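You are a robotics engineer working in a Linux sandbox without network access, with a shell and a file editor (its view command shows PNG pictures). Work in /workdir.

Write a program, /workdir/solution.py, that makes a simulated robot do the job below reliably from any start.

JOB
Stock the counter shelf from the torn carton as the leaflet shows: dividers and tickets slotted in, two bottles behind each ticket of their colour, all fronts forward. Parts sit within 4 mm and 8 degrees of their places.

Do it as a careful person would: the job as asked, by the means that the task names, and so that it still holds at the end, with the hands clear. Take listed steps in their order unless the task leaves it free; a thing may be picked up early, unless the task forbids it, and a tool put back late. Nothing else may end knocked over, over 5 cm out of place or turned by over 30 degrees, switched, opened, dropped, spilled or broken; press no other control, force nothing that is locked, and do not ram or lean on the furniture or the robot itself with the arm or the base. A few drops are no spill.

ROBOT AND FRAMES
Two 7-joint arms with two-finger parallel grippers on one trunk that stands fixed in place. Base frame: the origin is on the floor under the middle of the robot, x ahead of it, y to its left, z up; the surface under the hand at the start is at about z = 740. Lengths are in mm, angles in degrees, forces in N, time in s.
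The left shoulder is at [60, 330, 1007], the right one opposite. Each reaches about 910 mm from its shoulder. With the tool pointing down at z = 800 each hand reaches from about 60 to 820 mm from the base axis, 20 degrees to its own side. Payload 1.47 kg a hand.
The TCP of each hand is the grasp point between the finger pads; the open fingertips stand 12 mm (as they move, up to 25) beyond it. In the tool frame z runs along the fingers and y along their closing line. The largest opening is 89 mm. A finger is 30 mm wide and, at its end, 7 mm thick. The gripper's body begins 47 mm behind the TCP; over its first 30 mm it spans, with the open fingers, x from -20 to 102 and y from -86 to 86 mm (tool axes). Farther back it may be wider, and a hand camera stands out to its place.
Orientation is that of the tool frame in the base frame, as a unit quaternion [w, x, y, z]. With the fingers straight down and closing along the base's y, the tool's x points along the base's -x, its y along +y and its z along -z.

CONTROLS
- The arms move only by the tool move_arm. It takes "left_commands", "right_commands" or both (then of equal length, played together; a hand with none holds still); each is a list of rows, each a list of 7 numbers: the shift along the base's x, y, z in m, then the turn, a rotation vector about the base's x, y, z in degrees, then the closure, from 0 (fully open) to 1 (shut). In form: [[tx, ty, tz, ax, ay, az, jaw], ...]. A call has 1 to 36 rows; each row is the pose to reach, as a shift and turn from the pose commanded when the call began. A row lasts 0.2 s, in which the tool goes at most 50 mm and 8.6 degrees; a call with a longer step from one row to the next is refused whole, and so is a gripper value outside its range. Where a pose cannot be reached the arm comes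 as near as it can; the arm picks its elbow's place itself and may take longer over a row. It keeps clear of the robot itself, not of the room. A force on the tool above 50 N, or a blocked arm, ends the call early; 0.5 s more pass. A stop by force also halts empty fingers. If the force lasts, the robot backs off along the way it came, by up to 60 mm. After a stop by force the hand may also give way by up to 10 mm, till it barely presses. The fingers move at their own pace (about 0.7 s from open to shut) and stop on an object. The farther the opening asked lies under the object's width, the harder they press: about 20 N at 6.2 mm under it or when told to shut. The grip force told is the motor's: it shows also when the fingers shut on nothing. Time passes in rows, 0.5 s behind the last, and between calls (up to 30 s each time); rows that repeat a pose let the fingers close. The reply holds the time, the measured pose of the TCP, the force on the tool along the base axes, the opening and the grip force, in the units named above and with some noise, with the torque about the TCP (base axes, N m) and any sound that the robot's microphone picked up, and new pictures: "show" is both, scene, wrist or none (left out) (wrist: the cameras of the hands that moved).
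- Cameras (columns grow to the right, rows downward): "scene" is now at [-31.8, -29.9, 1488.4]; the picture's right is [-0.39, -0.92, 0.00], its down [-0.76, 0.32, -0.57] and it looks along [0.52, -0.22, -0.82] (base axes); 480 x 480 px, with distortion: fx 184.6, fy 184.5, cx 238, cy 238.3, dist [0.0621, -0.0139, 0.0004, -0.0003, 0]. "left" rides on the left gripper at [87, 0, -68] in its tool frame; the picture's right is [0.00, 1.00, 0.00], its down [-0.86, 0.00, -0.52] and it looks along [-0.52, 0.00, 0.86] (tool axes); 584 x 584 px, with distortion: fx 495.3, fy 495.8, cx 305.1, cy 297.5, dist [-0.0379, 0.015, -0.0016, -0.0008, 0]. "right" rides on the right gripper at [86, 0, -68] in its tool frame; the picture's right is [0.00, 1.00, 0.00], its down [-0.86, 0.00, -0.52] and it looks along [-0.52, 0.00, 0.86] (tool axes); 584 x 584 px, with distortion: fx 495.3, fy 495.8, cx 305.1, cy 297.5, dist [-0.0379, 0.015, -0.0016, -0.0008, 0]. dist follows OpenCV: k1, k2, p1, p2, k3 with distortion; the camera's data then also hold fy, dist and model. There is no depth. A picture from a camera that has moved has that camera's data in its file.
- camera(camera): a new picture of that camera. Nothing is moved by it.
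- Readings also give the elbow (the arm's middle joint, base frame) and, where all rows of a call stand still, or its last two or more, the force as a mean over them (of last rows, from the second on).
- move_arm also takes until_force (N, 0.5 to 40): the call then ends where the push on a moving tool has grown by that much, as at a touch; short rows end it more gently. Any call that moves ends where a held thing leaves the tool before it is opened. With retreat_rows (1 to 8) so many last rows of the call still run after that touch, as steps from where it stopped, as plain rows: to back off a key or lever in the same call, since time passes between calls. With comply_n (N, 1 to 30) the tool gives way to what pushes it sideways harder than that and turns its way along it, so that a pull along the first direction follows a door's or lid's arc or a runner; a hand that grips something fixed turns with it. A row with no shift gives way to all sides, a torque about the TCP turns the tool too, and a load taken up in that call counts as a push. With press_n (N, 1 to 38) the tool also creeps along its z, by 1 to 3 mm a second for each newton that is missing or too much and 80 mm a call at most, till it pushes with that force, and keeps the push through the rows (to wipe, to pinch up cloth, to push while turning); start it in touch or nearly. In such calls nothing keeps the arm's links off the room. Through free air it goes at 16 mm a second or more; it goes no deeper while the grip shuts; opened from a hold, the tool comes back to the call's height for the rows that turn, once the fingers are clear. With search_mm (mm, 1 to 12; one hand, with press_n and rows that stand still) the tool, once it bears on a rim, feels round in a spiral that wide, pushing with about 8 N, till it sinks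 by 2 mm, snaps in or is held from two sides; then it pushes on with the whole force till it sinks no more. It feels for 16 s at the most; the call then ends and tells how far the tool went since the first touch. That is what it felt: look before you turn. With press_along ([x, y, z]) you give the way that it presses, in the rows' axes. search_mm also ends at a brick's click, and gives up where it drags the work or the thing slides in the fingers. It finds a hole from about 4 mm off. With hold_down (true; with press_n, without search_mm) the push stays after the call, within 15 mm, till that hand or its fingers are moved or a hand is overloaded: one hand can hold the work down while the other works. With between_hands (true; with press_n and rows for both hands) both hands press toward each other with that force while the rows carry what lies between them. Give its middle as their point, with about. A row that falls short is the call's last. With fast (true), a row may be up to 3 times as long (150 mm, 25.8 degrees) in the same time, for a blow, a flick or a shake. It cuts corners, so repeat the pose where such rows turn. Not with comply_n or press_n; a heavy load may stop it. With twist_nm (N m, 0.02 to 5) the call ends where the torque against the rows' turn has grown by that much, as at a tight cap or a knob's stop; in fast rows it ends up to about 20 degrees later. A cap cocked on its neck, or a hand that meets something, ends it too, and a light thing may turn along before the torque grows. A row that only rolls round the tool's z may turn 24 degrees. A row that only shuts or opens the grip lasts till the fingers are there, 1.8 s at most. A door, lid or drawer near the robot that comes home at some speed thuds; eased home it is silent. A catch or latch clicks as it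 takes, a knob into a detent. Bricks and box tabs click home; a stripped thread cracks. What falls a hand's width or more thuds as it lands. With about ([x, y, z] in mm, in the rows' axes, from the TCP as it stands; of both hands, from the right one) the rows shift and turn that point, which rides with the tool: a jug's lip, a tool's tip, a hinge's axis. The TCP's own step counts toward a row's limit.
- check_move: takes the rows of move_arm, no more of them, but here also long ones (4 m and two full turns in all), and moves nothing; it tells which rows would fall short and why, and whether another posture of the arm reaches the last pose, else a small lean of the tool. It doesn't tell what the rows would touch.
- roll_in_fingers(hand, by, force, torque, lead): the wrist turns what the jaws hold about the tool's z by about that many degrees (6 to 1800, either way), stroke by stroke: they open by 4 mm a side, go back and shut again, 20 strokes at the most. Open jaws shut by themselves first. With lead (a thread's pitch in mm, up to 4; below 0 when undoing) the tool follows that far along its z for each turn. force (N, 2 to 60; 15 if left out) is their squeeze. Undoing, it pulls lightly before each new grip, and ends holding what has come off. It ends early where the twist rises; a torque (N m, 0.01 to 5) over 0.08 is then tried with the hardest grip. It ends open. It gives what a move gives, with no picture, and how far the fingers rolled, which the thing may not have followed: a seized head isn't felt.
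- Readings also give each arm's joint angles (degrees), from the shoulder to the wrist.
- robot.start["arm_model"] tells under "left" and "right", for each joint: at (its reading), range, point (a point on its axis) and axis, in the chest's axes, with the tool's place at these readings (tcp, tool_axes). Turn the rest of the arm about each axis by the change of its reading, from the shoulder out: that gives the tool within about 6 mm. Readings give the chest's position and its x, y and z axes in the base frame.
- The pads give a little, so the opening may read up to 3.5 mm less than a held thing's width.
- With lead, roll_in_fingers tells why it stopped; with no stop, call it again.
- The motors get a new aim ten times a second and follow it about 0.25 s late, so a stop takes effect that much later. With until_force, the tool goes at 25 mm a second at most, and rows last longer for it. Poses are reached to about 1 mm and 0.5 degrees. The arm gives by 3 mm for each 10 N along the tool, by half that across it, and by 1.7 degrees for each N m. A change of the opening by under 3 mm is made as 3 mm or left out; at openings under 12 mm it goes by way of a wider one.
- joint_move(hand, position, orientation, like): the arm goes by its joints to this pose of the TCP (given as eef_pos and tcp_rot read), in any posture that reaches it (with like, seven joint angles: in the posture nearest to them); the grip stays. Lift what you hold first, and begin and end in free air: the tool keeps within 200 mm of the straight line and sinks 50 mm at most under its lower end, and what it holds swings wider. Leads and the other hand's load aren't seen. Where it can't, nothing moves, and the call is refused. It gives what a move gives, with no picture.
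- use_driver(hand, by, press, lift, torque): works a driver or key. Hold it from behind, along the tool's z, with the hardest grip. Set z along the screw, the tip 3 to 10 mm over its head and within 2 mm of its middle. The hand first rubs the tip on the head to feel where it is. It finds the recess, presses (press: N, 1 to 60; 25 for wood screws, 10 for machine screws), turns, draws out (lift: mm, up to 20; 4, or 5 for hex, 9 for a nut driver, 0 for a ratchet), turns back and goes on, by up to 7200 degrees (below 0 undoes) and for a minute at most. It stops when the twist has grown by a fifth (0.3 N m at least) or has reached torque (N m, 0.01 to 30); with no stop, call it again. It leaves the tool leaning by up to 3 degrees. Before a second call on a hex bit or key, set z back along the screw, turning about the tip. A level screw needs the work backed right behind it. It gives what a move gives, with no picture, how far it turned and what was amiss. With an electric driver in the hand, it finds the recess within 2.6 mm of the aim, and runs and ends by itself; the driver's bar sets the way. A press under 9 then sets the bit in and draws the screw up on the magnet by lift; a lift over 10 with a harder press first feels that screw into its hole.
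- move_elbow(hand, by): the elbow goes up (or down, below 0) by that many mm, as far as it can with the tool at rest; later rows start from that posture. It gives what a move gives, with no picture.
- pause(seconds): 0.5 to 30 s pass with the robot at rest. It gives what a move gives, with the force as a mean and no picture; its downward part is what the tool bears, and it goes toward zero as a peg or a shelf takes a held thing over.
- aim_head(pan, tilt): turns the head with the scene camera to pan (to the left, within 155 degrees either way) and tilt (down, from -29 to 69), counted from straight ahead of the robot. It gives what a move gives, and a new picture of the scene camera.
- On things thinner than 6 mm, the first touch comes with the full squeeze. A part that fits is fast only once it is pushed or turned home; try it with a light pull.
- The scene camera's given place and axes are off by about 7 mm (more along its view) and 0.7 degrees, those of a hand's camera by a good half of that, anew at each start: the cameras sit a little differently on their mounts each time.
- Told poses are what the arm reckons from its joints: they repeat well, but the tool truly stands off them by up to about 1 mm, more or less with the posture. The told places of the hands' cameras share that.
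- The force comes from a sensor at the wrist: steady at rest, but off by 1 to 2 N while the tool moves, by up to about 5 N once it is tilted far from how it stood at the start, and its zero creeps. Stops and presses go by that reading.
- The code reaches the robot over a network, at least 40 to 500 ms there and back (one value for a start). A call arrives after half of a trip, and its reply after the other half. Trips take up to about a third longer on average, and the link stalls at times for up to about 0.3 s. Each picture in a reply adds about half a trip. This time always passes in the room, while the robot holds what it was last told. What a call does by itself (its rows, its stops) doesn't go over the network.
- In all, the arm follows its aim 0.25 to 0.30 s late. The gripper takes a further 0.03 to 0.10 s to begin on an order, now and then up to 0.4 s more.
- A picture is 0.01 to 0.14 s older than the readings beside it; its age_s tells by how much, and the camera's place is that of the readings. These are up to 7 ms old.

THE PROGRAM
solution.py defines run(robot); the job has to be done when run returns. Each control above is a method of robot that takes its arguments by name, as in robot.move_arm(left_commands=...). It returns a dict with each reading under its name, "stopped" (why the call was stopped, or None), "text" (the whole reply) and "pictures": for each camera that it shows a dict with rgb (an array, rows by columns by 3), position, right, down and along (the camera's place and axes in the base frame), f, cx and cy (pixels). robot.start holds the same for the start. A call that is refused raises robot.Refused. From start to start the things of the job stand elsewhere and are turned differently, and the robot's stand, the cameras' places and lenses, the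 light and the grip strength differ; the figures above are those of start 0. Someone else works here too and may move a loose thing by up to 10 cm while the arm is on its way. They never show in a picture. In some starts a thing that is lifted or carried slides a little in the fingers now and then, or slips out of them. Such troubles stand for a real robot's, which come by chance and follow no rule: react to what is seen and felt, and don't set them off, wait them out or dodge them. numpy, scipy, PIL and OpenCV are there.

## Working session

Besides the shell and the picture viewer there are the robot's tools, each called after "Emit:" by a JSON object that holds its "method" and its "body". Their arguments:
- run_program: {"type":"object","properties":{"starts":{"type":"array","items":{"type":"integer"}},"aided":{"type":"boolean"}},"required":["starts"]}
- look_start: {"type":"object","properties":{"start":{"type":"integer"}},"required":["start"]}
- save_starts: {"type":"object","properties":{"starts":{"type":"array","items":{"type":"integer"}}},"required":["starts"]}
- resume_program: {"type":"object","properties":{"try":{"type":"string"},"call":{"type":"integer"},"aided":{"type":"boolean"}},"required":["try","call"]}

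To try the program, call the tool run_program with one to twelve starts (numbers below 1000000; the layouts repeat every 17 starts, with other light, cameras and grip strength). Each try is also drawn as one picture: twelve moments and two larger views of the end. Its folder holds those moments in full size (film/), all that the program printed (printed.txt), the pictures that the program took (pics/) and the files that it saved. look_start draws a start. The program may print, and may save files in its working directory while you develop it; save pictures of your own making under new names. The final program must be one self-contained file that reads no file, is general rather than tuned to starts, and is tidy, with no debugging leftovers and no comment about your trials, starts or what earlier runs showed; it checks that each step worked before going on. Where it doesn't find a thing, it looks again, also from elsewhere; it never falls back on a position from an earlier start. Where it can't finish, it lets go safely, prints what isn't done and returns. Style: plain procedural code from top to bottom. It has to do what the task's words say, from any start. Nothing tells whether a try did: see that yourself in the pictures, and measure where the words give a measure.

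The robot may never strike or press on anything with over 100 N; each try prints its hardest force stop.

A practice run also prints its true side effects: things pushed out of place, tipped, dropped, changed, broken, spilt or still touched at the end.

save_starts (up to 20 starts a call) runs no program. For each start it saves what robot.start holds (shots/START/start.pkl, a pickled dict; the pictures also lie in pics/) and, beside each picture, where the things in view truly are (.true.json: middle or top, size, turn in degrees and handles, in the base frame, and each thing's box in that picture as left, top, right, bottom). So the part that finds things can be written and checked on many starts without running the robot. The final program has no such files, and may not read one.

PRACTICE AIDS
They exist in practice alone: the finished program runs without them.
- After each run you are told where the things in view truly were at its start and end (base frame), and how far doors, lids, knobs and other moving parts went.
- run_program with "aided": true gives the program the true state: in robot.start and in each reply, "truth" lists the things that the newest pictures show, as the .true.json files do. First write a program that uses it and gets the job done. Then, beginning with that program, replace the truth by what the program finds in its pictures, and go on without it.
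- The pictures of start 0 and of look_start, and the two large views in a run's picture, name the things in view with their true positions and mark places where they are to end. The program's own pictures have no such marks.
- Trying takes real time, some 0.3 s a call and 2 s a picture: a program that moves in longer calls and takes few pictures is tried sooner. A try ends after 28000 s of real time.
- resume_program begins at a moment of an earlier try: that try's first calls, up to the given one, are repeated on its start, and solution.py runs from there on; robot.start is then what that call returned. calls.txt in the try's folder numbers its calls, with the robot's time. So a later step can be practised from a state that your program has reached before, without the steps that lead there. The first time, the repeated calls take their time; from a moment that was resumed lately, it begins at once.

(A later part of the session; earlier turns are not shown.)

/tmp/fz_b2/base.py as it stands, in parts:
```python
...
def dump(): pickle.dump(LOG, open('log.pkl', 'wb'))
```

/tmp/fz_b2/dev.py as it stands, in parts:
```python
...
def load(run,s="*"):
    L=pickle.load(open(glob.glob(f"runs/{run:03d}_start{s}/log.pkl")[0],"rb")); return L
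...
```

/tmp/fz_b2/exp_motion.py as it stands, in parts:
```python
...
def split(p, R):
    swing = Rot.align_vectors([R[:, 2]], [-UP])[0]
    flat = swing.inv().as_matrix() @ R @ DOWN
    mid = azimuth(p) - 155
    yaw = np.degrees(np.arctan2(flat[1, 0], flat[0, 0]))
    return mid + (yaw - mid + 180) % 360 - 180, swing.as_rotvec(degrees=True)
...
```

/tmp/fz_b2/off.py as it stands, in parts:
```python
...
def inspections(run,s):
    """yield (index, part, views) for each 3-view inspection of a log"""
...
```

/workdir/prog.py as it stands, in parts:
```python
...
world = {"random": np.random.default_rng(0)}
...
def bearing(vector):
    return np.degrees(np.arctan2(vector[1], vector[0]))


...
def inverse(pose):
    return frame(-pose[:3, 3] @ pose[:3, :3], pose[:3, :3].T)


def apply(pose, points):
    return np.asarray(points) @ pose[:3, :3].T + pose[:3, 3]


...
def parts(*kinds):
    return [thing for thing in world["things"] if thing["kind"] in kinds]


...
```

View /workdir/runs/033_start139/film.png

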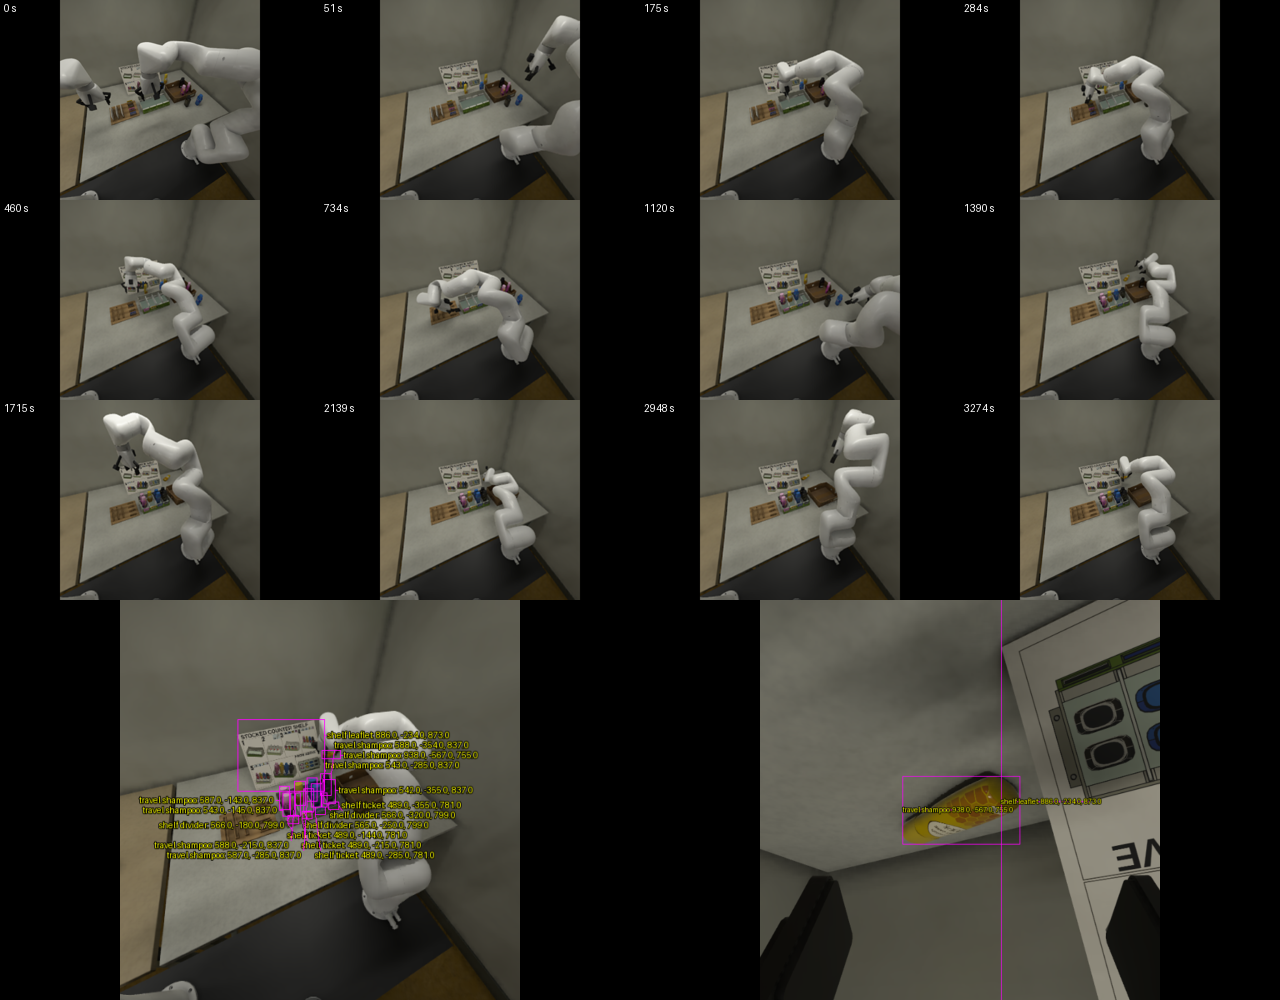

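```bash
cd /workdir && cat off.py; cat sim.py | head -80; grep -E "^  #(44[0-9]|56[0-9]|57[0-9]) " runs/033_start139/printed.txt | cut -c1-230
```

```text
from dev import *
import importlib, prog, time
from prog import *
def views_of(L,idx=None):
    world.update(mount=np.eye(4),zeros=np.zeros(7),casts=[],things=[]); V=[]
    if 'arm_model' in L[0][2]: world['arm']=L[0][2]['arm_model']['right']
    for i,(n,k,r) in enumerate(L):
        if 'right_eef_pos' in r: world['reply']=r
        if 'right' in r.get('pictures',{}) and (idx is None or i in idx):
            r=decode(r); v=view_from(r['pictures']['right']); v['i']=i; v['truth']=r.get('truth',[]); V.append(v)
    return V
def truth_of(L): return list({tuple(t['centre']):t for n,k,r in L for t in r.get('truth',[])}.values())
def fixtures_true(T):
    d=max([t['centre'] for t in T if 'divider' in t['name']],key=lambda c:c[1]); rack=np.array([d[0],d[1]-100,740.]); return rack+[-20,-300,0],rack
def xyz(P): return np.round(np.r_[P[:3,3],bearing(P[:3,0])],1).tolist()
PAL=np.zeros((256,3),np.uint8); PAL[1:10]=[(0,0,0),(255,0,255),(255,255,0),(0,0,255),(0,200,0),(0,255,255),(110,60,0),(255,160,60),(200,200,200)]; PAL[0]=(120,120,120); PAL[255]=(90,0,0)
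def draw(v,things,s=1.0,g=150):
    im=up((v['tones']**2-.05)*g,s,1)
    for t in things:
        p,n,o=find_edges(t,v,3)
        for u,k in zip((583.5-project(v,p))*s-.5,o): cv2.circle(im,tuple(np.round(u).astype(int).tolist()),0 if s<1.5 else 1,(0,255,0) if abs(k)<1.5 else (0,0,255),-1)
    return im
def setup(V,survey,close):
    for k in MARKS: world[k]=new_thing(k,locate(k,survey)[1])
    world['things']=[world[k] for k in MARKS]
    plates=[new_thing(k,p) for k in ('ticket','divider') for p in socket_poses(k)]; world['things']+=plates
    for st in (((4,14),(4,8)),((3,4),(3,0),(2,0),(2,0))):
        fit([world['shelf'],world['rack']],close,st,calibrate=True)
        for p,q in zip(plates,socket_poses('ticket')+socket_poses('divider')): p['pose']=q
def restore(run,s):
    """world as after calibration; returns L, views, survey views"""
    L=load(run,s); V=views_of(L)
    world.update({k:new_thing(k,None) for k in MARKS})
    world['things']=[world[k] for k in MARKS]+[new_thing(k,None) for k in ['divider']*3+['ticket']*4]+[new_thing('bottle',None,c) for c in LANES for _ in range(2)]
    for k in MARKS: world[k]['pose']=locate(k,V[:15])[1]
    for st in (((4,14),(4,8)),((3,4),(3,0),(2,0),(2,0)),()):
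        for p,q in zip(parts('divider')+parts('ticket'),socket_poses('divider')+socket_poses('ticket')): p['pose']=q
        fit([world['shelf'],world['rack']],V[15:22],st,calibrate=True)
    read_tickets(V[15:22])
    return L,V
def crop(v,p,r=70,s=1.0,cue=False,g=150):
    u=np.round(583-project(v,np.array(p,float))).astype(int)
    im=PAL[v['cues']][::-1,::-1,::-1] if cue else up((v['tones']**2-.05)*g,1,1)
    im=cv2.copyMakeBorder(np.ascontiguousarray(im),*[400]*4,cv2.BORDER_CONSTANT)
    u=np.clip(u+400,r,1384-r); return cv2.resize(im[u[1]-r:u[1]+r,u[0]-r:u[0]+r],None,fx=s,fy=s,interpolation=cv2.INTER_CUBIC)
def state_at(L,i):
    T,m,c=L[i][2]['state']; world['things']=[dict(new_thing(k,p,col),faced=f) for k,col,p,f in T]
    for t in world['things'][:4]: world[t['kind']]=t
    z=L[i][2].get('zeros'); world.update(mount=m,aim=c,zeros=np.zeros(7) if z is None else z); world['reply']=[r for n,k,r in L[:i+1] if 'right_eef_pos' in r][-1]
    if world['shelf']['pose'] is not None: world['places']=shelf_places()
def ncal(L): return sum(n=='camera' for n,k,r in itertools.takewhile(lambda e: 'state' not in e[2] or all(t[2] is None for t in e[2]['state'][0] if t[0]=='bottle'),L))
def surveyed(run,s):
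    L=load(run,s); idx=[i for i,(n,k,r) in enumerate(L) if n=='camera'][:ncal(L)]; V=views_of(L,idx); state_at(L,idx[-1]+2); return L,V
def inspections(run,s):
    """yield (index, part, views) for each 3-view inspection of a log"""
    L=load(run,s); idx=[i for i,(n,k,r) in enumerate(L) if n=='camera']; views_of(L,idx[:22:3]); casts=world['casts']; a=ncal(L)
    def view(i):
        world['reply']=[r for n,k,r in L[max(0,i-3):i] if 'right_eef_pos' in r][-1]; world['casts']=casts; r=decode(L[i][2]); v=view_from(r['pictures']['right']); v['truth']=r.get('truth',[]); v['i']=i; return v
    def target(i):
        p=L[i][2]['pictures']['right']; return np.array(p['position'])+300*np.array(p['along'])
    while a+2<len(idx):
        t=np.array([target(i) for i in idx[a:a+3]])
        if np.ptp(t,axis=0).max()>6: a+=1; continue
        V=[view(i) for i in idx[a:a+3]]; j=[j for j in range(idx[a+2]+1,len(L)) if 'state' in L[j][2] and L[j][0]!='joint_move'][:1]; a+=3
        if not j: break
        state_at(L,j[0]); P=[p for p in parts('bottle','ticket','divider') if p['pose'] is not None and np.linalg.norm(middle_of(p)-t[0])<15]
        if P: yield V[0]['i'],P[0],V
"""planner only: how many moves a fallen plate needs"""
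from off import *
import sys,pickle,os,io,contextlib
import prog as P
P._LOG=[]
def worlds():
    if not os.path.exists('/tmp/worlds.pkl'):
        W=[]
        for run,s in ((26,110),(26,122),(26,123),(26,125),(26,126),(25,117),(25,118),(25,119),(25,121),(25,112),(27,2),(27,7)):
            L=load(run,s); i=next(i for i,(n,k,r) in enumerate(L) if 'state' in r and r['state'][0] and r['state'][0][-1][2] is not None); W.append((L[i][2]['state'][0],L[0][2]['arm_model']['right'],{k:v for k,v in L[i][2].items() if k!='pictures'}))
        pickle.dump(W,open('/tmp/worlds.pkl','wb'))
    return pickle.load(open('/tmp/worlds.pkl','rb'))
def setup(w):
    T,arm,r=w; world['things']=[dict(new_thing(k,p,c),faced=True) for k,c,p,f in T]
    for t in world['things'][:4]: world[t['kind']]=t
    world.update(arm=arm,reply=r,zeros=np.zeros(7),mount=np.eye(4),mishap=None); world['aim']=told_pose(); world['places']=shelf_places()
trace=[]
def fake_inspect(p):
    p['views']=[1]
    if not p['faced'] and (p['kind']!='ticket' or p['pose'][2,1]<0.6):
        p['faced']=True
        if p.pop('flip',False): p['pose']=upside_down(p)
    return True
def fake_transfer(p,plan):
    trace.append(f"{p['kind'][0]}{round(tilt_of(-(p['pose']@plan['entry'])[:3,2]))}/{round(tilt_of(-plan['target'][:3,2]))}"+'e'*plan['edgewise']); p.update(pose=plan['goal'],views=[],moves=p['moves']+1); return 'set down'
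def fake_drag(p,start,shift,pushing): trace.append(f'DRAG{round(np.linalg.norm(shift))}'); p.update(pose=shifted(p['pose'],shift),views=[])
REAL=dict(vars(P))
P.inspect,P.transfer,P.nudge=fake_inspect,fake_transfer,fake_drag
def solve(step):
    trace.clear(); world['places']=[q for q in world['places'] if q['step']<=step]
    with contextlib.redirect_stdout(io.StringIO()) as o: ok=P.stock_shelf()
    return ok,o.getvalue().count('NOPLAN')
def prepare(w,kind,n):
    """n parts of the kind are placed already; returns the next one"""
    setup(w)
    for q in [q for q in world['places'] if q['step']<(kind=='ticket')]+[q for q in world['places'] if q['kind']==kind][:n]:
        p=min([p for p in parts(q['kind']) if suits(p,q) and is_loose(p)],key=lambda p:offset_from(p,q)[0]); p['pose']=q['pose']
    q=open_places()[0]; return min([p for p in parts(kind) if suits(p,q) and is_loose(p)],key=lambda p:offset_from(p,q)[0])
def rest(p,rng,xy):
    """a resting pose on the relief: the lowest of some random tilts"""
    H=relief(others(p)); h=p['shape']['height']; w=p['shape']['boxes'][0,4,0]; G=lattice(np.linspace(-w,w,27),[2.],np.linspace(-h/2,h/2,15)).reshape(-1,3)
    R0=turn(Z,rng.uniform(0,360)); best=(1e9,None)
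    for t in [np.zeros(3)]+[np.r_[rng.normal(0,s,2),0] for s in (4,10,22) for _ in range(150)]:
        R=turn(t)@R0@turn(X,-90); q=G@R.T+np.r_[xy,0]; z=(height_at(H,q)-q[:,2]).max()
        if z<best[0]-.01: best=(z,R)
    return frame(np.r_[xy,best[0]],best[1]@turn(Z,180*(rng.random()<.5)))@frame(-Z*h/2)
if __name__=='__main__':
    half=int(sys.argv[1]); mode=sys.argv[2]; W=worlds()
    for n in [n for n in (map(int,sys.argv[4:]) if sys.argv[4:] else range(int(sys.argv[3]))) if n%2==half]:
        rng=np.random.default_rng(n); kind=('divider','ticket')[n//2%2]; p=prepare(W[rng.integers(len(W))],kind,rng.integers(3+(kind=='ticket'))); rack=world['rack']['pose']
        if mode=='flip':
            S=[s for s in socket_poses(kind) if any(np.allclose(s,f) for f in free_sockets(p))]; p['pose']=S[rng.integers(len(S))]@standing(0,0,0,180*(rng.random()<.5)); p['pose']=upside_down(p)
        else:
            xy=apply(rack,(rng.uniform(-190,130),rng.uniform(-420,200),0))[:2]; p['pose']=rest(p,rng,xy); p.update(faced=False,flip=kind=='ticket' and rng.random()<.5)
        m=apply(inverse(rack),middle_of(p)).round(); tl=round(tilt_of(abs(p['pose'][:3,1]))); t=time.time(); ok,no=solve(int(kind=='ticket'))
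        print(f'{n:3d}',kind[0],'rack',rack[:2,3].round(-1),'at',m,'tilt',tl,'OK' if ok else 'FAIL',f'noplan{no}' if no else '',' '.join(x for x in trace if not (x[0] in 'dt' and x[-1]!='e' and max(map(int,x[1:].split('/')))<25))[:90],round(time.time()-t),flush=True)
  #441 t1291.1 move_ [789.5, -515.6, 912.0] w65.9 F[-0.8, 0.6, -1.0] j[-6, 52, -22, 57, 33, 59, -46]  
  #443 t1296.5 move_ [816.5, -508.2, 837.3] w65.9 F[-0.7, 0.5, -0.9] j[-6, 64, -22, 47, 36, 56, -46]  
  #444 t1298.2 move_ [816.3, -508.5, 837.4] w45.2 F[-0.8, 0.3, -0.8] j[-6, 64, -22, 47, 36, 56, -46]  
  #445 t1300.2 move_ [816.2, -508.9, 1006.9] w0.0 F[-0.9, 0.5, -0.8] j[-7, 51, -22, 45, 33, 63, -44]  ['stopped in row 5 (right hand): the held thing left the tool; the commanded pose is now the measured one']
  #446 t1302.1 move_ [816.3, -508.8, 1006.6] w66.3 F[-0.7, 0.7, -0.9] j[-7, 52, -22, 45, 33, 63, -44]  
  #447 t1303.7 move_ [780.6, -515.1, 1078.0] w66.3 F[-0.9, 0.3, -0.7] j[-7, 42, -23, 49, 30, 69, -44]  
  #448 t1309.2 move_ [748.3, -572.9, 1054.8] w88.9 F[-0.5, 0.6, -0.9] j[1, 48, -43, 47, 28, 74, 60]  
  #560 t1613.2 move_ [804.4, -499.1, 918.5] w88.9 F[-0.7, 0.9, -0.6] j[-7, 55, -11, 47, 8, 62, -150]  
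  #562 t1620.6 move_ [855.9, -552.3, 951.4] w88.9 F[-0.6, 0.8, -0.8] j[-2, 60, -31, 46, 34, 45, -13]  
  #564 t1626.1 move_ [797.8, -671.8, 892.2] w88.9 F[-0.9, 0.5, -0.4] j[-24, 64, -17, 44, 57, 54, 24]  
  #566 t1631.9 move_ [797.9, -671.7, 892.6] w0.0 F[-0.9, 0.6, -0.5] j[-24, 64, -17, 44, 57, 54, 24]  
  #567 t1637.6 move_ [856.6, -525.6, 843.1] w0.0 F[-0.8, 0.8, -0.6] j[-2, 67, -27, 49, 34, 39, -13]  
  #568 t1641.7 move_ [856.7, -525.9, 800.2] w0.0 F[-0.7, 0.8, -0.9] j[-2, 71, -25, 48, 34, 36, -14]  ['stopped in row 18 (right hand): TOUCH']
  #569 t1645.6 move_ [785.2, -512.7, 768.9] w0.0 F[1.4, 0.7, 6.5] j[2, 56, -19, 81, 40, 17, -26]  
  #570 t1649.0 move_ [782.1, -512.8, 962.0] w0.0 F[-0.9, 0.8, -0.7] j[7, 39, -29, 79, 28, 37, -16]  
  #571 t1656.1 move_ [729.9, -639.6, 907.1] w88.9 F[-1.0, 0.6, -0.8] j[-16, 59, -36, 47, 52, 76, 88]  
  #573 t1662.4 move_ [818.0, -546.9, 956.4] w88.9 F[-0.7, 0.8, -0.8] j[-2, 57, -31, 47, 30, 57, -11]  
  #575 t1669.5 move_ [740.9, -463.1, 911.5] w88.9 F[-0.9, 0.7, -0.6] j[4, 37, -16, 81, -3, 47, -141]  
  #577 t1678.6 move_ [743.5, -602.3, 1046.2] w88.9 F[-0.7, 1.0, -0.9] j[-4, 47, -40, 49, 32, 72, 46]  
  #578 t1680.2 move_ [743.5, -610.7, 1052.2] w88.9 F[-0.7, 0.9, -0.7] j[-1, 48, -44, 48, 29, 71, 60]  
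```

```bash
cd /workdir && cat bench.py; cat par.sh bg.sh
```

```text
"""my own small physics bench: one loose plate, static fixtures from the program's boxes, a sprung hand"""
from sim import *
import mujoco
import prog as P
def q_of(R): x,y,z,w=Rotation.from_matrix(R).as_quat(); return f'{w} {x} {y} {z}'
def f3(v): return ' '.join(f'{x/1000:.6f}' for x in v)
def geoms(boxes,extra=''):
    return ''.join(f'<geom type="box" pos="{f3(b[3])}" size="{f3(b[4])}" quat="{q_of(b[:3].T)}" {extra}/>' for b in boxes)
def rack_boxes():
    B=[(-100,100,-125,125,-20,8)]
    for S,hx,hy in ((TICKET_SOCKETS,7.6,32),(DIVIDER_SOCKETS,72.6,7.7)):
        for x,y in S:
            for wall,top in ((3.1,20),(5.0,15)):
                B+=[(x-hx,x-hx+wall,y-hy,y+hy,0,top),(x+hx-wall,x+hx,y-hy,y+hy,0,top),(x-hx,x+hx,y-hy,y-hy+wall,0,top),(x-hx,x+hx,y+hy-wall,y+hy,0,top)]
    return blocks(*B)
def plate_xml(name,t,free,mu):
    w,_,h=t['shape']['boxes'][0,4]; pose=t['pose']
    g=f'<geom type="box" pos="0 0 {h/1000}" size="{w/1000} .002 {h/1000}" density="1100" friction="{mu}"/>'
    if t['kind']=='divider':
        g=f'<geom type="box" pos="0 0 .024" size=".0665 .002 .024" density="1100" friction="{mu}"/><geom type="box" pos="0 0 .053" size=".058 .002 .005" density="1100" friction="{mu}"/>'
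    return f'<body name="{name}" pos="{f3(pose[:3,3])}" quat="{q_of(pose[:3,:3])}">{"<freejoint/>" if free else ""}{g}</body>'
class Bench:
    Refused=RuntimeError
    def __init__(s,part,mu=.5,fmu=1.0,bounce=1.0,tipmu=float(os.environ.get('TIP',.7))):
        s.part=part; T=world['shelf']['pose'][2,3]
        s.loose=[part]+[t for t in others(part) if t['kind'] in ('divider','ticket') and is_loose(t)]
        fixed=[t for t in others(*s.loose) if t['kind'] not in ('rack','bottle')]; s.bottles=[t for t in others() if t['kind']=='bottle']
        rack=world['rack']['pose']
        W=np.linspace(0,89,30); c=np.polyfit(W/2000,(np.array([fingertip(w) for w in W])-fingertip(0))/1000,4)[::-1]
        fing=''
        for n,side in (('a',-1),('b',1)):
            t=fingertip(0); B=blocks(*[(-hx,hx,side*i,side*o,t-b,t-f) for hx,i,o,b,f in ((14,1,7,11,0),(15,1,13.5,44,11),(10,2,21,53,44),(10,2,35,61,53),(10,2,43,100,61))])
            fing+=f'<body name="f{n}" gravcomp="1"><joint name="y{n}" type="slide" axis="0 {side} 0" damping="40" armature=".3"/><joint name="z{n}" type="slide" axis="0 0 1" armature=".3"/><inertial pos="0 0 0" mass=".05" diaginertia="1e-4 1e-4 1e-4"/>'+geoms(B,f'contype="2" conaffinity="1" friction="{tipmu}" group="1"')+geoms(blocks((-13.8,13.8,0,side*1.5,t-40,t-.25)),f'contype="2" conaffinity="1" friction="{fmu} .004" condim="4" priority="1" group="1"')+'</body>'
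        xml=f'''<mujoco><option timestep=".001" integrator="implicitfast" cone="elliptic" impratio="10" noslip_iterations="2"/>
<default><geom friction=".4" solref=".004 {bounce}" solimp=".95 .99 .0005"/></default><worldbody>
<geom type="plane" pos="0 0 {T/1000}" size="3 3 .1"/>{geoms(placed(rack_boxes(),rack),f'friction="{mu+.15}"')}{geoms(boxes_of(fixed))}
{''.join(plate_xml(f'p{i}',t,True,.4) for i,t in enumerate(s.loose))}
{''.join(f'<body mocap="true" pos="{f3(t["pose"][:3,3])}" quat="{q_of(t["pose"][:3,:3])}">{geoms(grown(t["shape"]["boxes"],-1))}</body>' for t in s.bottles)}
<body name="hand" gravcomp="1">{''.join(f'<joint name="h{i}" type="{"slide" if i<3 else "hinge"}" axis="{" ".join(str(int(j==i%3)) for j in range(3))}"/>' for i in range(6))}<inertial pos="0 0 0" mass="1" diaginertia=".005 .005 .005"/>
<body quat="{q_of(DOWN)}" gravcomp="1"><inertial pos="0 0 0" mass=".01" diaginertia="1e-5 1e-5 1e-5"/>{geoms(PALM_BOXES[:3],'contype="2" conaffinity="1" group="1"')}{fing}</body></body></worldbody>
<equality><joint joint1="ya" joint2="yb" solref=".003 1" solimp=".99 .999 .0001"/>{''.join(f'<joint joint1="z{n}" joint2="y{n}" polycoef="{" ".join(map(str,c))}" solref=".003 1" solimp=".99 .999 .0001"/>' for n in 'ab')}</equality>
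<actuator>{''.join(f'<position joint="h{i}" kp="{k}" kv="{v}"/>' for i,(k,v) in enumerate([(6700,170),(6700,170),(3300,130)]+[(34,.9)]*3))}
{''.join(f'<position joint="y{n}" kp="6500" forcerange="-20 20"/>' for n in 'ab')}</actuator></mujoco>'''
        s.m=mujoco.MjModel.from_xml_string(xml); s.d=mujoco.MjData(s.m); s.h=s.m.joint('h0').qposadr[0]; s.ya=s.m.joint('ya').qposadr[0]
        s.aim=frame((480,-330,1130),tool_rotation(-170)); s.c=0; s.set(s.aim); s.d.qpos[s.h:s.h+6]=s.d.ctrl[:6]; s.w=89.; s.d.ctrl[6:]=.0445
        for n in 'ab': s.d.joint('y'+n).qpos=.0445; s.d.joint('z'+n).qpos=(fingertip(89)-fingertip(0))/1000
        s.fg=np.flatnonzero(s.m.geom_priority==1); s.fmu=fmu; s.slip=None; s.hardest=0; s.holding=False; s.film=None
        mujoco.mj_step(s.m,s.d,300); world.update(robot=s,aim=s.aim,jaw=0.0); world['reply']=s.reply(None)
    def set(s,pose):
        e=Rotation.from_matrix(pose[:3,:3]@DOWN).as_euler('XYZ'); e[2]=s.c=s.c+np.radians(wrapped(np.degrees(e[2]-s.c))); s.d.ctrl[:6]=np.r_[pose[:3,3]/1000,e]
    def pose(s): q=s.d.qpos[s.h:s.h+6]; return frame(q[:3]*1000,Rotation.from_euler('XYZ',q[3:]).as_matrix()@DOWN)
    def force(s):
        return -s.d.actuator_force[:3].copy()
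    def width(s): return max(0,s.d.qpos[s.ya]*2000)
    def truth(s,i=0): b=s.d.body(f'p{i}'); return frame(b.xpos*1000,b.xmat.reshape(3,3))
    def reply(s,stop):
        p=s.pose(); x,y,z,w=Rotation.from_matrix(p[:3,:3]).as_quat()
        return dict(world['reply'],**{'right_eef_pos':p[:3,3],'right_tcp_rot':[w,x,y,z],'right_gripper_width':s.width(),'stopped':stop,'right_wrist_force':s.force(),'right_joint angles':[0,-10,0,105,0,80,0]})
    def tick(s,pose,want):
        s.set(pose); s.w=float(np.clip(want,s.w-2.5,s.w+2.5)); s.d.ctrl[6:]=(s.w-(6.2 if want<=0 and s.w<=0 else 0))/2000
        if s.w<=0 and s.width()<.3: s.d.ctrl[6:]=-.0005
        if s.slip and s.holding and s.slip(s): s.m.geom_friction[s.fg,:2]=1e-4; s.slip=None; s.slipping=True
        mujoco.mj_step(s.m,s.d,20)
        if getattr(s,'slipping',0) and s.kick is not None and s.width()<3: s.d.qvel[:6]+=s.kick; s.kick=None
        if s.film is not None: s.film.append((s.pose(),s.width(),s.truth()))
    def move_arm(s,right_commands,until_force=None,press_n=None,press_along=None,search_mm=None,comply_n=None):
        start=last=world['aim']; stop=None; F0=s.force(); creep=np.zeros(3); rows=list(right_commands)
        if search_mm: rows=rows*40
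        for k,r in enumerate(rows+rows[-1:]*2):
            goal=frame(start[:3,3]+1000*np.array(r[:3]),turn(r[3:6])@start[:3,:3]); want=89*(1-r[6]); sh=goal[:3,3]-last[:3,3]; tw=turn_of(goal[:3,:3]@last[:3,:3].T)
            if search_mm: a=k*.9; goal=shifted(goal,min(k*.25,search_mm)*np.array([np.cos(a),np.sin(a),0])*(k<len(rows) and start[2,3]-s.pose()[2,3]<3)); sh=goal[:3,3]-last[:3,3]
            n=max(10,int(np.linalg.norm(sh)/.5)) if until_force else 10
            for t in np.arange(1,n+1)/n:
                now=frame(last[:3,3]+sh*t+creep,turn(tw,t)@last[:3,:3]); s.tick(now,want); F=s.force(); s.hardest=max(s.hardest,np.linalg.norm(F) if np.linalg.norm(sh)<9 else 0)
                if press_n: creep=creep+np.array(press_along)*.02*np.clip(2*(press_n+F@press_along),-16,16)
                if s.holding and s.width()<.5 and want<=0: stop='the held thing left the tool'
                if until_force and np.linalg.norm(F-F0)>until_force and np.linalg.norm(sh)>0 and (k>0 or t>.5): stop='touch'
                if np.linalg.norm(F)>50: stop='force'
                if stop: break
            if stop: break
            last=goal
        for _ in range(20): s.tick(now,want)
        s.holding=want<=0 and s.width()>.5
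        if getattr(s,'slipping',0) and not s.holding: s.m.geom_friction[s.fg,0]=s.fmu; s.m.geom_friction[s.fg,1]=.004; s.slipping=False
        return s.reply(stop)
B=None
def seen(p):
    """pose as vision would give it"""
    i=[t is p for t in B.loose].index(True); r=world['random']; T=B.truth(i); mid=apply(T,Z*p['shape']['height']/2)
    return shifted(turned_about(T,turn(r.normal(0,.8,3)),mid),r.normal(0,.35,3))
def b_inspect(p):
    p['views']=[1]
    if not any(t is p for t in B.loose) or p.get('done'): return True
    T=seen(p)
    if p['kind']=='ticket' and not p['faced'] and T[2,1]>.6: T=T if p['pose'] is None or (T[:3,2]@p['pose'][:3,2])>0 else upside_down(dict(p,pose=T))
    elif p['kind']=='ticket' and p['faced'] and p['pose'] is not None and difference(T,p['pose'])[1]>60 and T[2,1]>.6: p['faced']=False
    else: p['faced']=True
    p['pose']=T; settle(p,T); return True
def b_stock(spot):
    for p in B.loose: b_inspect(p); p['views']=[]
    world['mishap']=None; trace.append('S')
def b_transfer(p,plan):
    tag=f"{p['kind'][0]}{round(tilt_of(-(p['pose']@plan['entry'])[:3,2]))}/{round(tilt_of(-plan['target'][:3,2]))}"+'e'*plan['edgewise']+'c'*plan.get('crude',0)
    if p['kind']=='bottle':
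        i=[t is p for t in B.bottles].index(True); B.d.mocap_pos[i]=plan['goal'][:3,3]/1000; B.d.mocap_quat[i]=list(map(float,q_of(plan['goal'][:3,:3]).split()))
        trace.append('B'); p.update(pose=plan['goal'],views=[],moves=p['moves']+1); return 'set down'
    i=[t is p for t in B.loose].index(True)
    if any(difference(plan['goal'],q['pose'])[0]<1 for q in world['places']) and not B.slip:
        if not take(p,plan): trace.append(tag+'!'); return 'missed'
        out=move([shifted(commanded_pose(),Z*100)]); off=difference(B.truth(i),measured_pose()@inverse(plan['grip']))
        if out or off[0]>5 or off[1]>9: trace.append(tag+'?'); move([shifted(commanded_pose(),-Z*98)],step=3,until_force=4); withdraw(plan['opened']); p['views']=[]; return 'put back'
        a=B.m.jnt_qposadr[B.m.body(f'p{i}').jntadr[0]]; B.d.qpos[a:a+7]=[2+i*.2,0,.77,1,0,0,0]; B.holding=False; move([],89)
        p.update(pose=plan['goal'],done=True,views=[])
        if p is B.part: trace.append(tag); raise StopIteration
        trace.append('.'); return 'set down'
    out=REAL['transfer'](p,plan); trace.append(tag+{'missed':'!','lost':'L','put back':'P','set down':''}[out]); return out
def traced(name):
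    def f(p,*a):
        i=[t is p for t in B.loose].index(True) if p['kind']!='bottle' else None
        if i is None: trace.append('Bdrag'); return
        was=B.truth(i); r=REAL[name](p,*a); trace.append(f"{'PUSH' if a[2] else 'DRAG'}{round(difference(was@frame(Z*25),B.truth(i)@frame(Z*25))[0])}"); return r
    return f
def b_refit(p,views):
    if any(t is p for t in B.loose): f=p['faced']; b_inspect(p); p['faced']=f
    return 1
P.inspect,P.transfer,P.take_stock,P.refit,P.snapshot,P.edge_support=b_inspect,b_transfer,b_stock,b_refit,lambda:None,lambda t,v:1
for n in ('nudge',):
    if n in REAL: setattr(P,n,traced(n))
def episode(n,film=False):
    """drop number n: the world, the plate, and where all loose plates came to rest"""
    global B
    rng=np.random.default_rng(n); world['random']=np.random.default_rng(n); kind=('divider','ticket')[n//2%2]; W=worlds(); p=prepare(W[rng.integers(len(W))],kind,rng.integers(3+(kind=='ticket')))
    for q in parts('divider','ticket'): q['pose']=shifted(q['pose'],Z*.05)
    mu=rng.uniform(.35,.7); B=Bench(p,mu,rng.uniform(.7,1.2),rng.uniform(.35,1)); place=open_places()[0]; b_inspect(p)
    plan=plan_for(p,goals_at(place,p),True,parts('bottle')); z0=(p['pose']@plan['grip'])[:3,3]; h=rng.uniform(25,110); far=0 if rng.random()<.6 else rng.uniform(0,230)
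    B.kick=np.r_[rng.normal(0,.04,2),0,rng.normal(0,3,3)]*rng.uniform(.2,1.3)*(1+.6*(n>=1000))
    B.slip=lambda s:s.pose()[2,3]-z0[2]>h and np.linalg.norm((s.pose()[:3,3]-z0)[:2])>=far
    with contextlib.redirect_stdout(io.StringIO()): out=REAL['transfer'](p,plan)
    B.slip=None; B.holding=False; B.m.geom_friction[B.fg,0]=B.fmu; B.m.geom_friction[B.fg,1]=.004
    if out!='lost': return None
    forget(p); B.hardest=0; B.film=[] if film else None
    return p
def real(run,s,call,colour,mu=.5):
    global B
    L=load(run,s); views_of(L,[4]); state_at(L,call); world['mishap']=None
    p=[t for t in parts('ticket','divider') if t['colour']==colour and is_loose(t) and tilt_of(t['pose'][:3,2])>25][0]
    p['pose']=shifted(p['pose'],Z*.7); B=Bench(p,mu,1.0); forget(p); return p
def recover(p):
    trace.clear(); world['places']=[q for q in world['places'] if q['step']<=(p['kind']=='ticket')]
    with contextlib.redirect_stdout(io.StringIO()) as o:
        try: ok=P.stock_shelf()
        except StopIteration: ok=True
    return ok,o.getvalue()
def picture(name):
    """from above and from the side, drawn from the boxes"""
    ims=[]; c=apply(B.truth(),Z*25)
    T=[dict(t,pose=B.truth([u is t for u in B.loose].index(True))) if any(u is t for u in B.loose) else t for t in others()]+[dict(B.part,pose=B.truth())]
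    for R in (turn(Z,90),turn(X,-60)@turn(Z,90),turn(X,-65)@turn(Z,10)):
        im=np.full((330,330,3),255,np.uint8)
        for t in T:
            for C in corners(boxes_of([t])):
                u=((C-c)@R.T)[:,:2]*(1.3,-1.3)+165
                for a,b in [(a,b) for a in range(8) for b in range(a) if bin(a^b).count('1')==1]: cv2.line(im,u[a].round().astype(int).tolist(),u[b].round().astype(int).tolist(),(0,0,255) if t is T[-1] else (200,120,0) if 'height' in t['shape'] else (120,120,120),1+(t is T[-1]),cv2.LINE_AA)
        ims.append(im)
    return np.hstack(ims)
if __name__=='__main__':
    half=int(sys.argv[1]); ns=list(map(int,sys.argv[3:])) if sys.argv[2]=='only' else range(int(sys.argv[2]),int(sys.argv[3]))
    for n in ns[half::2]:
        t=time.time(); p=real(29,129,264,'pink',.3+.1*(n-9000)) if n>=9000 else episode(n)
        if p is None: print(f'{n:3d} not lost'); continue
        T=inverse(world['rack']['pose'])@B.truth(); m=apply(T,Z*p['shape']['height']/2).round(); os.makedirs('/tmp/bp',exist_ok=True); cv2.imwrite(f'/tmp/bp/{n}.png',picture(n))
        if os.environ.get('HARD') and (tilt_of(abs(T[:3,1]))>55 or m[2]<3 and n%5): continue
        ok,log=(True,'') if os.environ.get('REST') else recover(p); open(f'/tmp/bp/{n}.txt','w').write(log)
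        print(f'{n:3d}',p['kind'][0],world['rack']['pose'][:2,3].round(-1).astype(int),m.astype(int),'face',round(tilt_of(abs(T[:3,1]))),'up',round(tilt_of(T[:3,2])),'OK' if ok else 'FAIL',f'np{log.count("NOPLAN")}',' '.join(trace)[2:110],f'F{B.hardest:.0f}',round(time.time()-t),flush=True)
#!/bin/bash
f=$1; shift
OMP_NUM_THREADS=1 timeout 570 python3 $f 0 "$@" > /tmp/a.txt 2>&1 & OMP_NUM_THREADS=1 timeout 570 python3 $f 1 "$@" > /tmp/b.txt 2>&1; wait; sort /tmp/a.txt /tmp/b.txt
#!/bin/bash
# run the bench on a frozen copy of the program, in the background
tag=$1; shift; mkdir -p /tmp/fz_$tag; cp *.py /tmp/fz_$tag/; ln -sfn /workdir/runs /tmp/fz_$tag/runs; cd /tmp/fz_$tag
for h in ${HALVES:-0 1}; do OMP_NUM_THREADS=1 python3 bench.py $h "$@" > /tmp/$tag.$h.txt 2>&1 & done; wait
```

```bash
cd /workdir && grep -h -o "('bottle', '[a-z]*', (\[[^]]*\], [0-9]*))" runs/02[3-9]*/printed.txt runs/03*/printed.txt | wc -l; python3 - <<'EOF'
import glob,re
for f in sorted(glob.glob('/workdir/runs/0[23]*/printed.txt')):
    L=open(f).read().split('\n'); src=None
    for i,l in enumerate(L):
        if l.startswith('PLAN'): kind=l.split()[1]; start=i
        if 'left the tool' in l and kind=='bottle':
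            p=re.search(r'\[([^\]]*)\]',l)[1]; q=re.search(r'\[([^\]]*)\]',L[i-1])[1]
            st=next((m for m in L[i:] if m.startswith(('STOCK','PLAN'))),'')
            p=[float(x) for x in p.split(',')]; q=[float(x) for x in q.split(',')]
            print(f.split('/')[-2], 'from',[round(x) for x in q],'d',[round(a-b) for a,b in zip(p,q)],re.search(r'row \d+',l)[0],re.findall(r'\(\[[^)]*\)',st.replace('.0','')))
EOF
```

```text
33
023_start100 from [420, -716, 847] d [-79, 170, 175] row 12 ['([354, -601, 808], 0)']
023_start101 from [509, -828, 848] d [-68, 449, 175] row 24 ['([393, -409, 807], 0)']
023_start101 from [419, -817, 848] d [-1, 0, 169] row 5 ['([418, -820, 807], 0)']
023_start102 from [725, -692, 842] d [0, 0, 148] row 5 ['([731, -692, 814], 0)']
024_start107 from [413, -519, 848] d [-43, 170, 175] row 12 ['([359, -406, 807], 0)']
024_start113 from [672, -481, 852] d [0, 0, 140] row 5 []
024_start120 from [339, -57, 847] d [0, 0, 154] row 5 ['([339, -62, 808], 0)']
025_start117 from [670, -494, 852] d [0, 0, 156] row 5 ['([666, -493, 812], 0)']
025_start117 from [666, -493, 852] d [0, 0, 130] row 4 ['([670, -494, 812], 0)']
029_start124 from [406, -447, 847] d [47, 99, 201] row 13 ['([432, -373, 806], 0)']
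032_start132 from [318, -383, 838] d [-1, 0, 133] row 4 ['([320, -396, 806], 0)']
032_start133 from [739, -310, 839] d [1, 0, 153] row 5 ['([741, -366, 755], 91)']
032_start133 from [635, -674, 852] d [0, 0, 140] row 5 ['([639, -675, 813], 0)']
032_start134 from [290, -436, 839] d [0, 0, 134] row 4 ['([296, -442, 807], 0)']
032_start134 from [297, -444, 839] d [21, 66, 175] row 8 ['([295, -442, 807], 0)']
032_start136 from [729, -536, 851] d [0, 0, 141] row 5 ['([727, -539, 813], 0)']
032_start137 from [377, -512, 839] d [-18, 66, 175] row 10 ['([367, -480, 807], 0)']
033_start139 from [816, -508, 837] d [0, 0, 170] row 5 ['([903, -567, 753], 92)']
033_start140 from [700, -213, 839] d [0, 0, 136] row 5 ['([713, -208, 807], 0)']
033_start140 from [580, -475, 852] d [-163, 177, 170] row 19 ['([491, -235, 781], 3)', '([425, -329, 807], 0)']
033_start141 from [385, -331, 839] d [56, 112, 175] row 12 ['([418, -244, 807], 0)']
```

```bash
cd /workdir && cat > t70.py <<'EOF'
from off import *
T={132:([(314,-384,7),(712,-482,-32),(626,-597,-166),(583,-435,134),(540,-586,172),(709,-583,15),(704,-307,-42),(319,-561,85)],[-95,-85,-88,-89,-90,-91,-90,-90]),
133:([(739,-309,-47),(635,-675,156),(679,-393,31),(453,-377,63),(342,-443,-136),(522,-646,-103),(741,-481,126),(429,-691,-173)],[-90,-95,-93,-90,-90,-93,-90,-91]),
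134:([(290,-434,-89),(770,-612,88),(523,-577,142),(621,-669,-175),(421,-715,150),(412,-473,-166),(703,-363,-117),(671,-495,-82)],[-94,-90,-92,-88,-90,-89,-90,-95]),
136:([(506,-285,62),(727,-694,70),(865,-655,-164),(474,-391,-68),(425,-643,-69),(731,-535,-154),(749,-258,-73),(451,-485,-135)],[-89,-88,-89,-92,-90,-90,-90,-89]),
137:([(709,-374,167),(574,-609,27),(503,-425,31),(377,-513,56),(834,-491,-31),(658,-642,106),(696,-294,-118),(680,-213,-85)],[-90,-89,-91,-90,-91,-90,-89,-88]),
139:([(558,-586,-175),(574,-661,-46),(821,-508,-74),(734,-220,-45),(382,-657,174),(704,-398,-82),(676,-647,79),(415,-547,176)],[-85,-83,0,-90,-90,-90,-89,-91]),
140:([(411,-323,106),(579,-476,91),(523,-550,71),(699,-212,85),(884,-464,66),(537,-740,11),(320,-242,174),(398,-167,70)],[-90,-95,-92,-90,-90,-90,-91,-90]),
141:([(714,-248,11),(323,-622,172),(543,-509,162),(383,-330,179),(594,-790,-132),(689,-606,-35),(411,-519,-47),(405,-446,-174)],[-90,-90,-90,-90,-90,-90,-91,-91]),
142:([(412,-519,144),(643,-684,20),(536,-632,175),(684,-205,1),(487,-417,133),(696,-493,-38),(415,-395,-86),(700,-365,-77)],[-91,-89,-91,-90,-90,-90,-90,-90]),
143:([(847,-424,-81),(620,-545,-117),(730,-420,50),(802,-24,-90),(426,-205,99),(508,-219,-116),(714,-551,175),(728,-137,155)],[-89,-91,-86,-89,-90,-90,-90,-89])}
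if __name__=='__main__':
  for s,(S,E) in T.items():
    L=load(32 if s<138 else 33,s); row=[]
    for (x,y,a),e in zip(S,E):
        for i,(n,k,r) in enumerate(L):
            if n=='move_arm' and 'right_commands' in k and k['right_commands'][-1][6]==1 and np.hypot(r['right_eef_pos'][0]-x,r['right_eef_pos'][1]-y)<15:
                t=min([t for t in r['state'][0] if t[0]=='bottle' and t[2] is not None],key=lambda t:np.hypot(t[2][0,3]-x,t[2][1,3]-y))
                w,qx,qy,qz=r['right_tcp_rot']; R=Rotation.from_quat([qx,qy,qz,w]).as_matrix()
                row.append(f"{t[1][:3]} {(a-bearing(t[2][:3,0])+90)%180-90:+.0f}/{(a-bearing(R[:,1]))%180-90:+.0f}>{e+90:+d} w{r['right_gripper_width']:.1f}"); break
    print(s,' | '.join(row))
EOF
python3 t70.py
```

```text
132 pin -1/-1>-5 w30.9 | pin +1/+1>+5 w30.4 | yel +3/+3>+2 w28.3 | yel +1/+1>+1 w28.8 | blu +0/+0>+0 w30.0 | blu -0/-0>-1 w30.0 | bla -1/-1>+0 w31.9 | bla -0/+0>+0 w31.9
133 pin -1/-1>+0 w30.7 | pin -0/+0>-5 w30.4 | yel -2/-2>-3 w28.8 | yel +1/+1>+0 w28.8 | blu -0/-0>+0 w30.4 | blu -0/-0>-3 w30.1 | bla +2/+3>+0 w31.9 | bla -0/-1>-1 w31.9
134 pin -1/-0>-4 w30.8 | pin -1/-16>+0 w30.5 | yel -1/-1>-2 w28.3 | yel +2/+2>+2 w28.0 | blu +0/+0>+0 w30.0 | blu +1/+1>+1 w30.8 | bla +0/-0>+0 w31.9 | bla -2/-1>-5 w31.9
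136 pin +1/+1>+1 w30.4 | pin +1/-89>+2 w49.7 | yel -0/+15>+1 w29.2 | yel -2/-2>-2 w28.8 | blu -0/-0>+0 w29.9 | blu -3/-3>+0 w29.9 | bla -1/-1>+0 w32.0 | bla +1/+1>+1 w32.0
137 pin +1/+1>+0 w30.8 | pin +1/+1>+1 w30.4 | yel -0/-0>-1 w28.0 | yel -1/-0>+0 w28.7 | blu -1/-1>-1 w30.8 | blu +1/+1>+0 w30.4 | bla +1/+1>+1 w31.8 | bla -0/-0>+2 w31.8
139 pin +2/+2>+5 w30.4 | pin +1/+0>+7 w30.4 | yel -0/-90>+90 w45.2 | yel +0/+0>+0 w28.9 | blu +2/+2>+0 w30.0 | blu +0/+0>+0 w30.4 | bla +1/+1>+1 w32.0 | bla -1/-1>-1 w32.0
140 pin +0/+0>+0 w30.8 | pin -1/-1>-5 w30.4 | yel -1/-1>-2 w28.3 | yel +0/+0>+0 w28.9 | blu +0/-90>+0 w53.6 | blu +0/-89>+0 w52.8 | bla -0/-0>-1 w32.0 | bla -1/-1>+0 w32.0
141 pin +0/+0>+0 w30.8 | pin -0/+0>+0 w30.4 | yel -0/-0>+0 w28.4 | yel -1/-1>+0 w28.8 | blu +1/-15>+0 w34.9 | blu +1/+0>+0 w30.0 | bla -1/-0>-1 w32.1 | bla -2/-2>-1 w32.1
142 pin -1/-1>-1 w30.9 | pin +1/+1>+1 w30.4 | yel -1/-1>-1 w28.3 | yel -1/-1>+0 w28.8 | blu -3/-3>+0 w30.0 | blu -1/-1>+0 w29.6 | bla -0/+0>+0 w31.9 | bla -0/-0>+0 w31.9
143 pin -1/+89>+1 w49.7 | pin -1/-1>-1 w30.4 | yel +3/+3>+4 w28.3 | yel -1/+89>+1 w45.2 | blu +1/+1>+0 w30.4 | blu +2/+2>+0 w30.4 | bla +1/+1>+0 w31.6 | bla +1/+1>+1 w32.0
```

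```bash
cd /workdir && cat > t71.py <<'EOF'
from off import *
from t70 import T
import sys,pickle
out=[]
for s in list(T)[int(sys.argv[1])::2]:
    run=32 if s<138 else 33; last={}
    for i,p,V in inspections(run,s):
        if p['kind']!='bottle': continue
        q=apply(inverse(world['shelf']['pose']),p['pose'][:3,3])
        if abs(q[0])>60 or abs(q[1])>140: continue
        n=[t is p for t in parts('bottle')].index(True)
        last.setdefault((p['colour'],q[0]>0),[]).append(dict(s=s,i=i,n=n,views=[dict(v,tones=v['tones'].astype(np.float16)) for v in V],things=[(t['kind'],t['colour'],t['pose'].copy() if t['pose'] is not None else None,t['faced']) for t in world['things']],mount=world['mount'],zeros=world['zeros'],q=q))
    os.makedirs('/tmp/hd',exist_ok=True); pickle.dump(last,open(f'/tmp/hd/{s}.pkl','wb')); print(s,{k:len(v) for k,v in last.items()},flush=True)
EOF
sed -i 's/^import sys,pickle/import sys,pickle,os/' t71.py; ./par.sh t71.py; df -h /tmp | tail -1
```

```text
132 {('pink', np.True_): 1, ('yellow', np.True_): 2, ('blue', np.True_): 1, ('black', np.True_): 1, ('pink', np.False_): 2, ('yellow', np.False_): 2, ('blue', np.False_): 2, ('black', np.False_): 2}
133 {('pink', np.True_): 1, ('yellow', np.True_): 1, ('blue', np.True_): 1, ('black', np.True_): 1, ('yellow', np.False_): 2, ('blue', np.False_): 2, ('black', np.False_): 2, ('pink', np.False_): 2}
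134 {('pink', np.True_): 1, ('yellow', np.True_): 1, ('blue', np.True_): 1, ('black', np.True_): 1, ('pink', np.False_): 2, ('yellow', np.False_): 2, ('blue', np.False_): 2, ('black', np.False_): 2}
136 {('pink', np.True_): 1, ('yellow', np.True_): 1, ('blue', np.True_): 2, ('black', np.True_): 1, ('pink', np.False_): 2, ('yellow', np.False_): 2, ('blue', np.False_): 2, ('black', np.False_): 2}
137 {('pink', np.True_): 1, ('yellow', np.True_): 1, ('blue', np.True_): 1, ('black', np.True_): 1, ('pink', np.False_): 2, ('yellow', np.False_): 2, ('blue', np.False_): 2, ('black', np.False_): 2}
139 {('pink', np.True_): 1, ('yellow', np.True_): 1, ('blue', np.True_): 1, ('black', np.True_): 1, ('pink', np.False_): 2, ('blue', np.False_): 2, ('black', np.False_): 2}
140 {('pink', np.True_): 1, ('yellow', np.True_): 1, ('blue', np.True_): 1, ('black', np.True_): 1, ('pink', np.False_): 2, ('yellow', np.False_): 2, ('blue', np.False_): 2, ('black', np.False_): 2}
141 {('pink', np.True_): 1, ('yellow', np.True_): 1, ('blue', np.True_): 1, ('black', np.True_): 2, ('pink', np.False_): 2, ('yellow', np.False_): 2, ('blue', np.False_): 2, ('black', np.False_): 2}
142 {('pink', np.True_): 1, ('yellow', np.True_): 1, ('blue', np.True_): 1, ('black', np.True_): 1, ('pink', np.False_): 2, ('yellow', np.False_): 2, ('blue', np.False_): 2, ('black', np.False_): 2}
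143 {('pink', np.True_): 1, ('yellow', np.True_): 1, ('blue', np.True_): 1, ('black', np.True_): 1, ('pink', np.False_): 2, ('yellow', np.False_): 2, ('blue', np.False_): 2, ('black', np.False_): 2}
/dev/vda        252G   21G   61G  26% /
```

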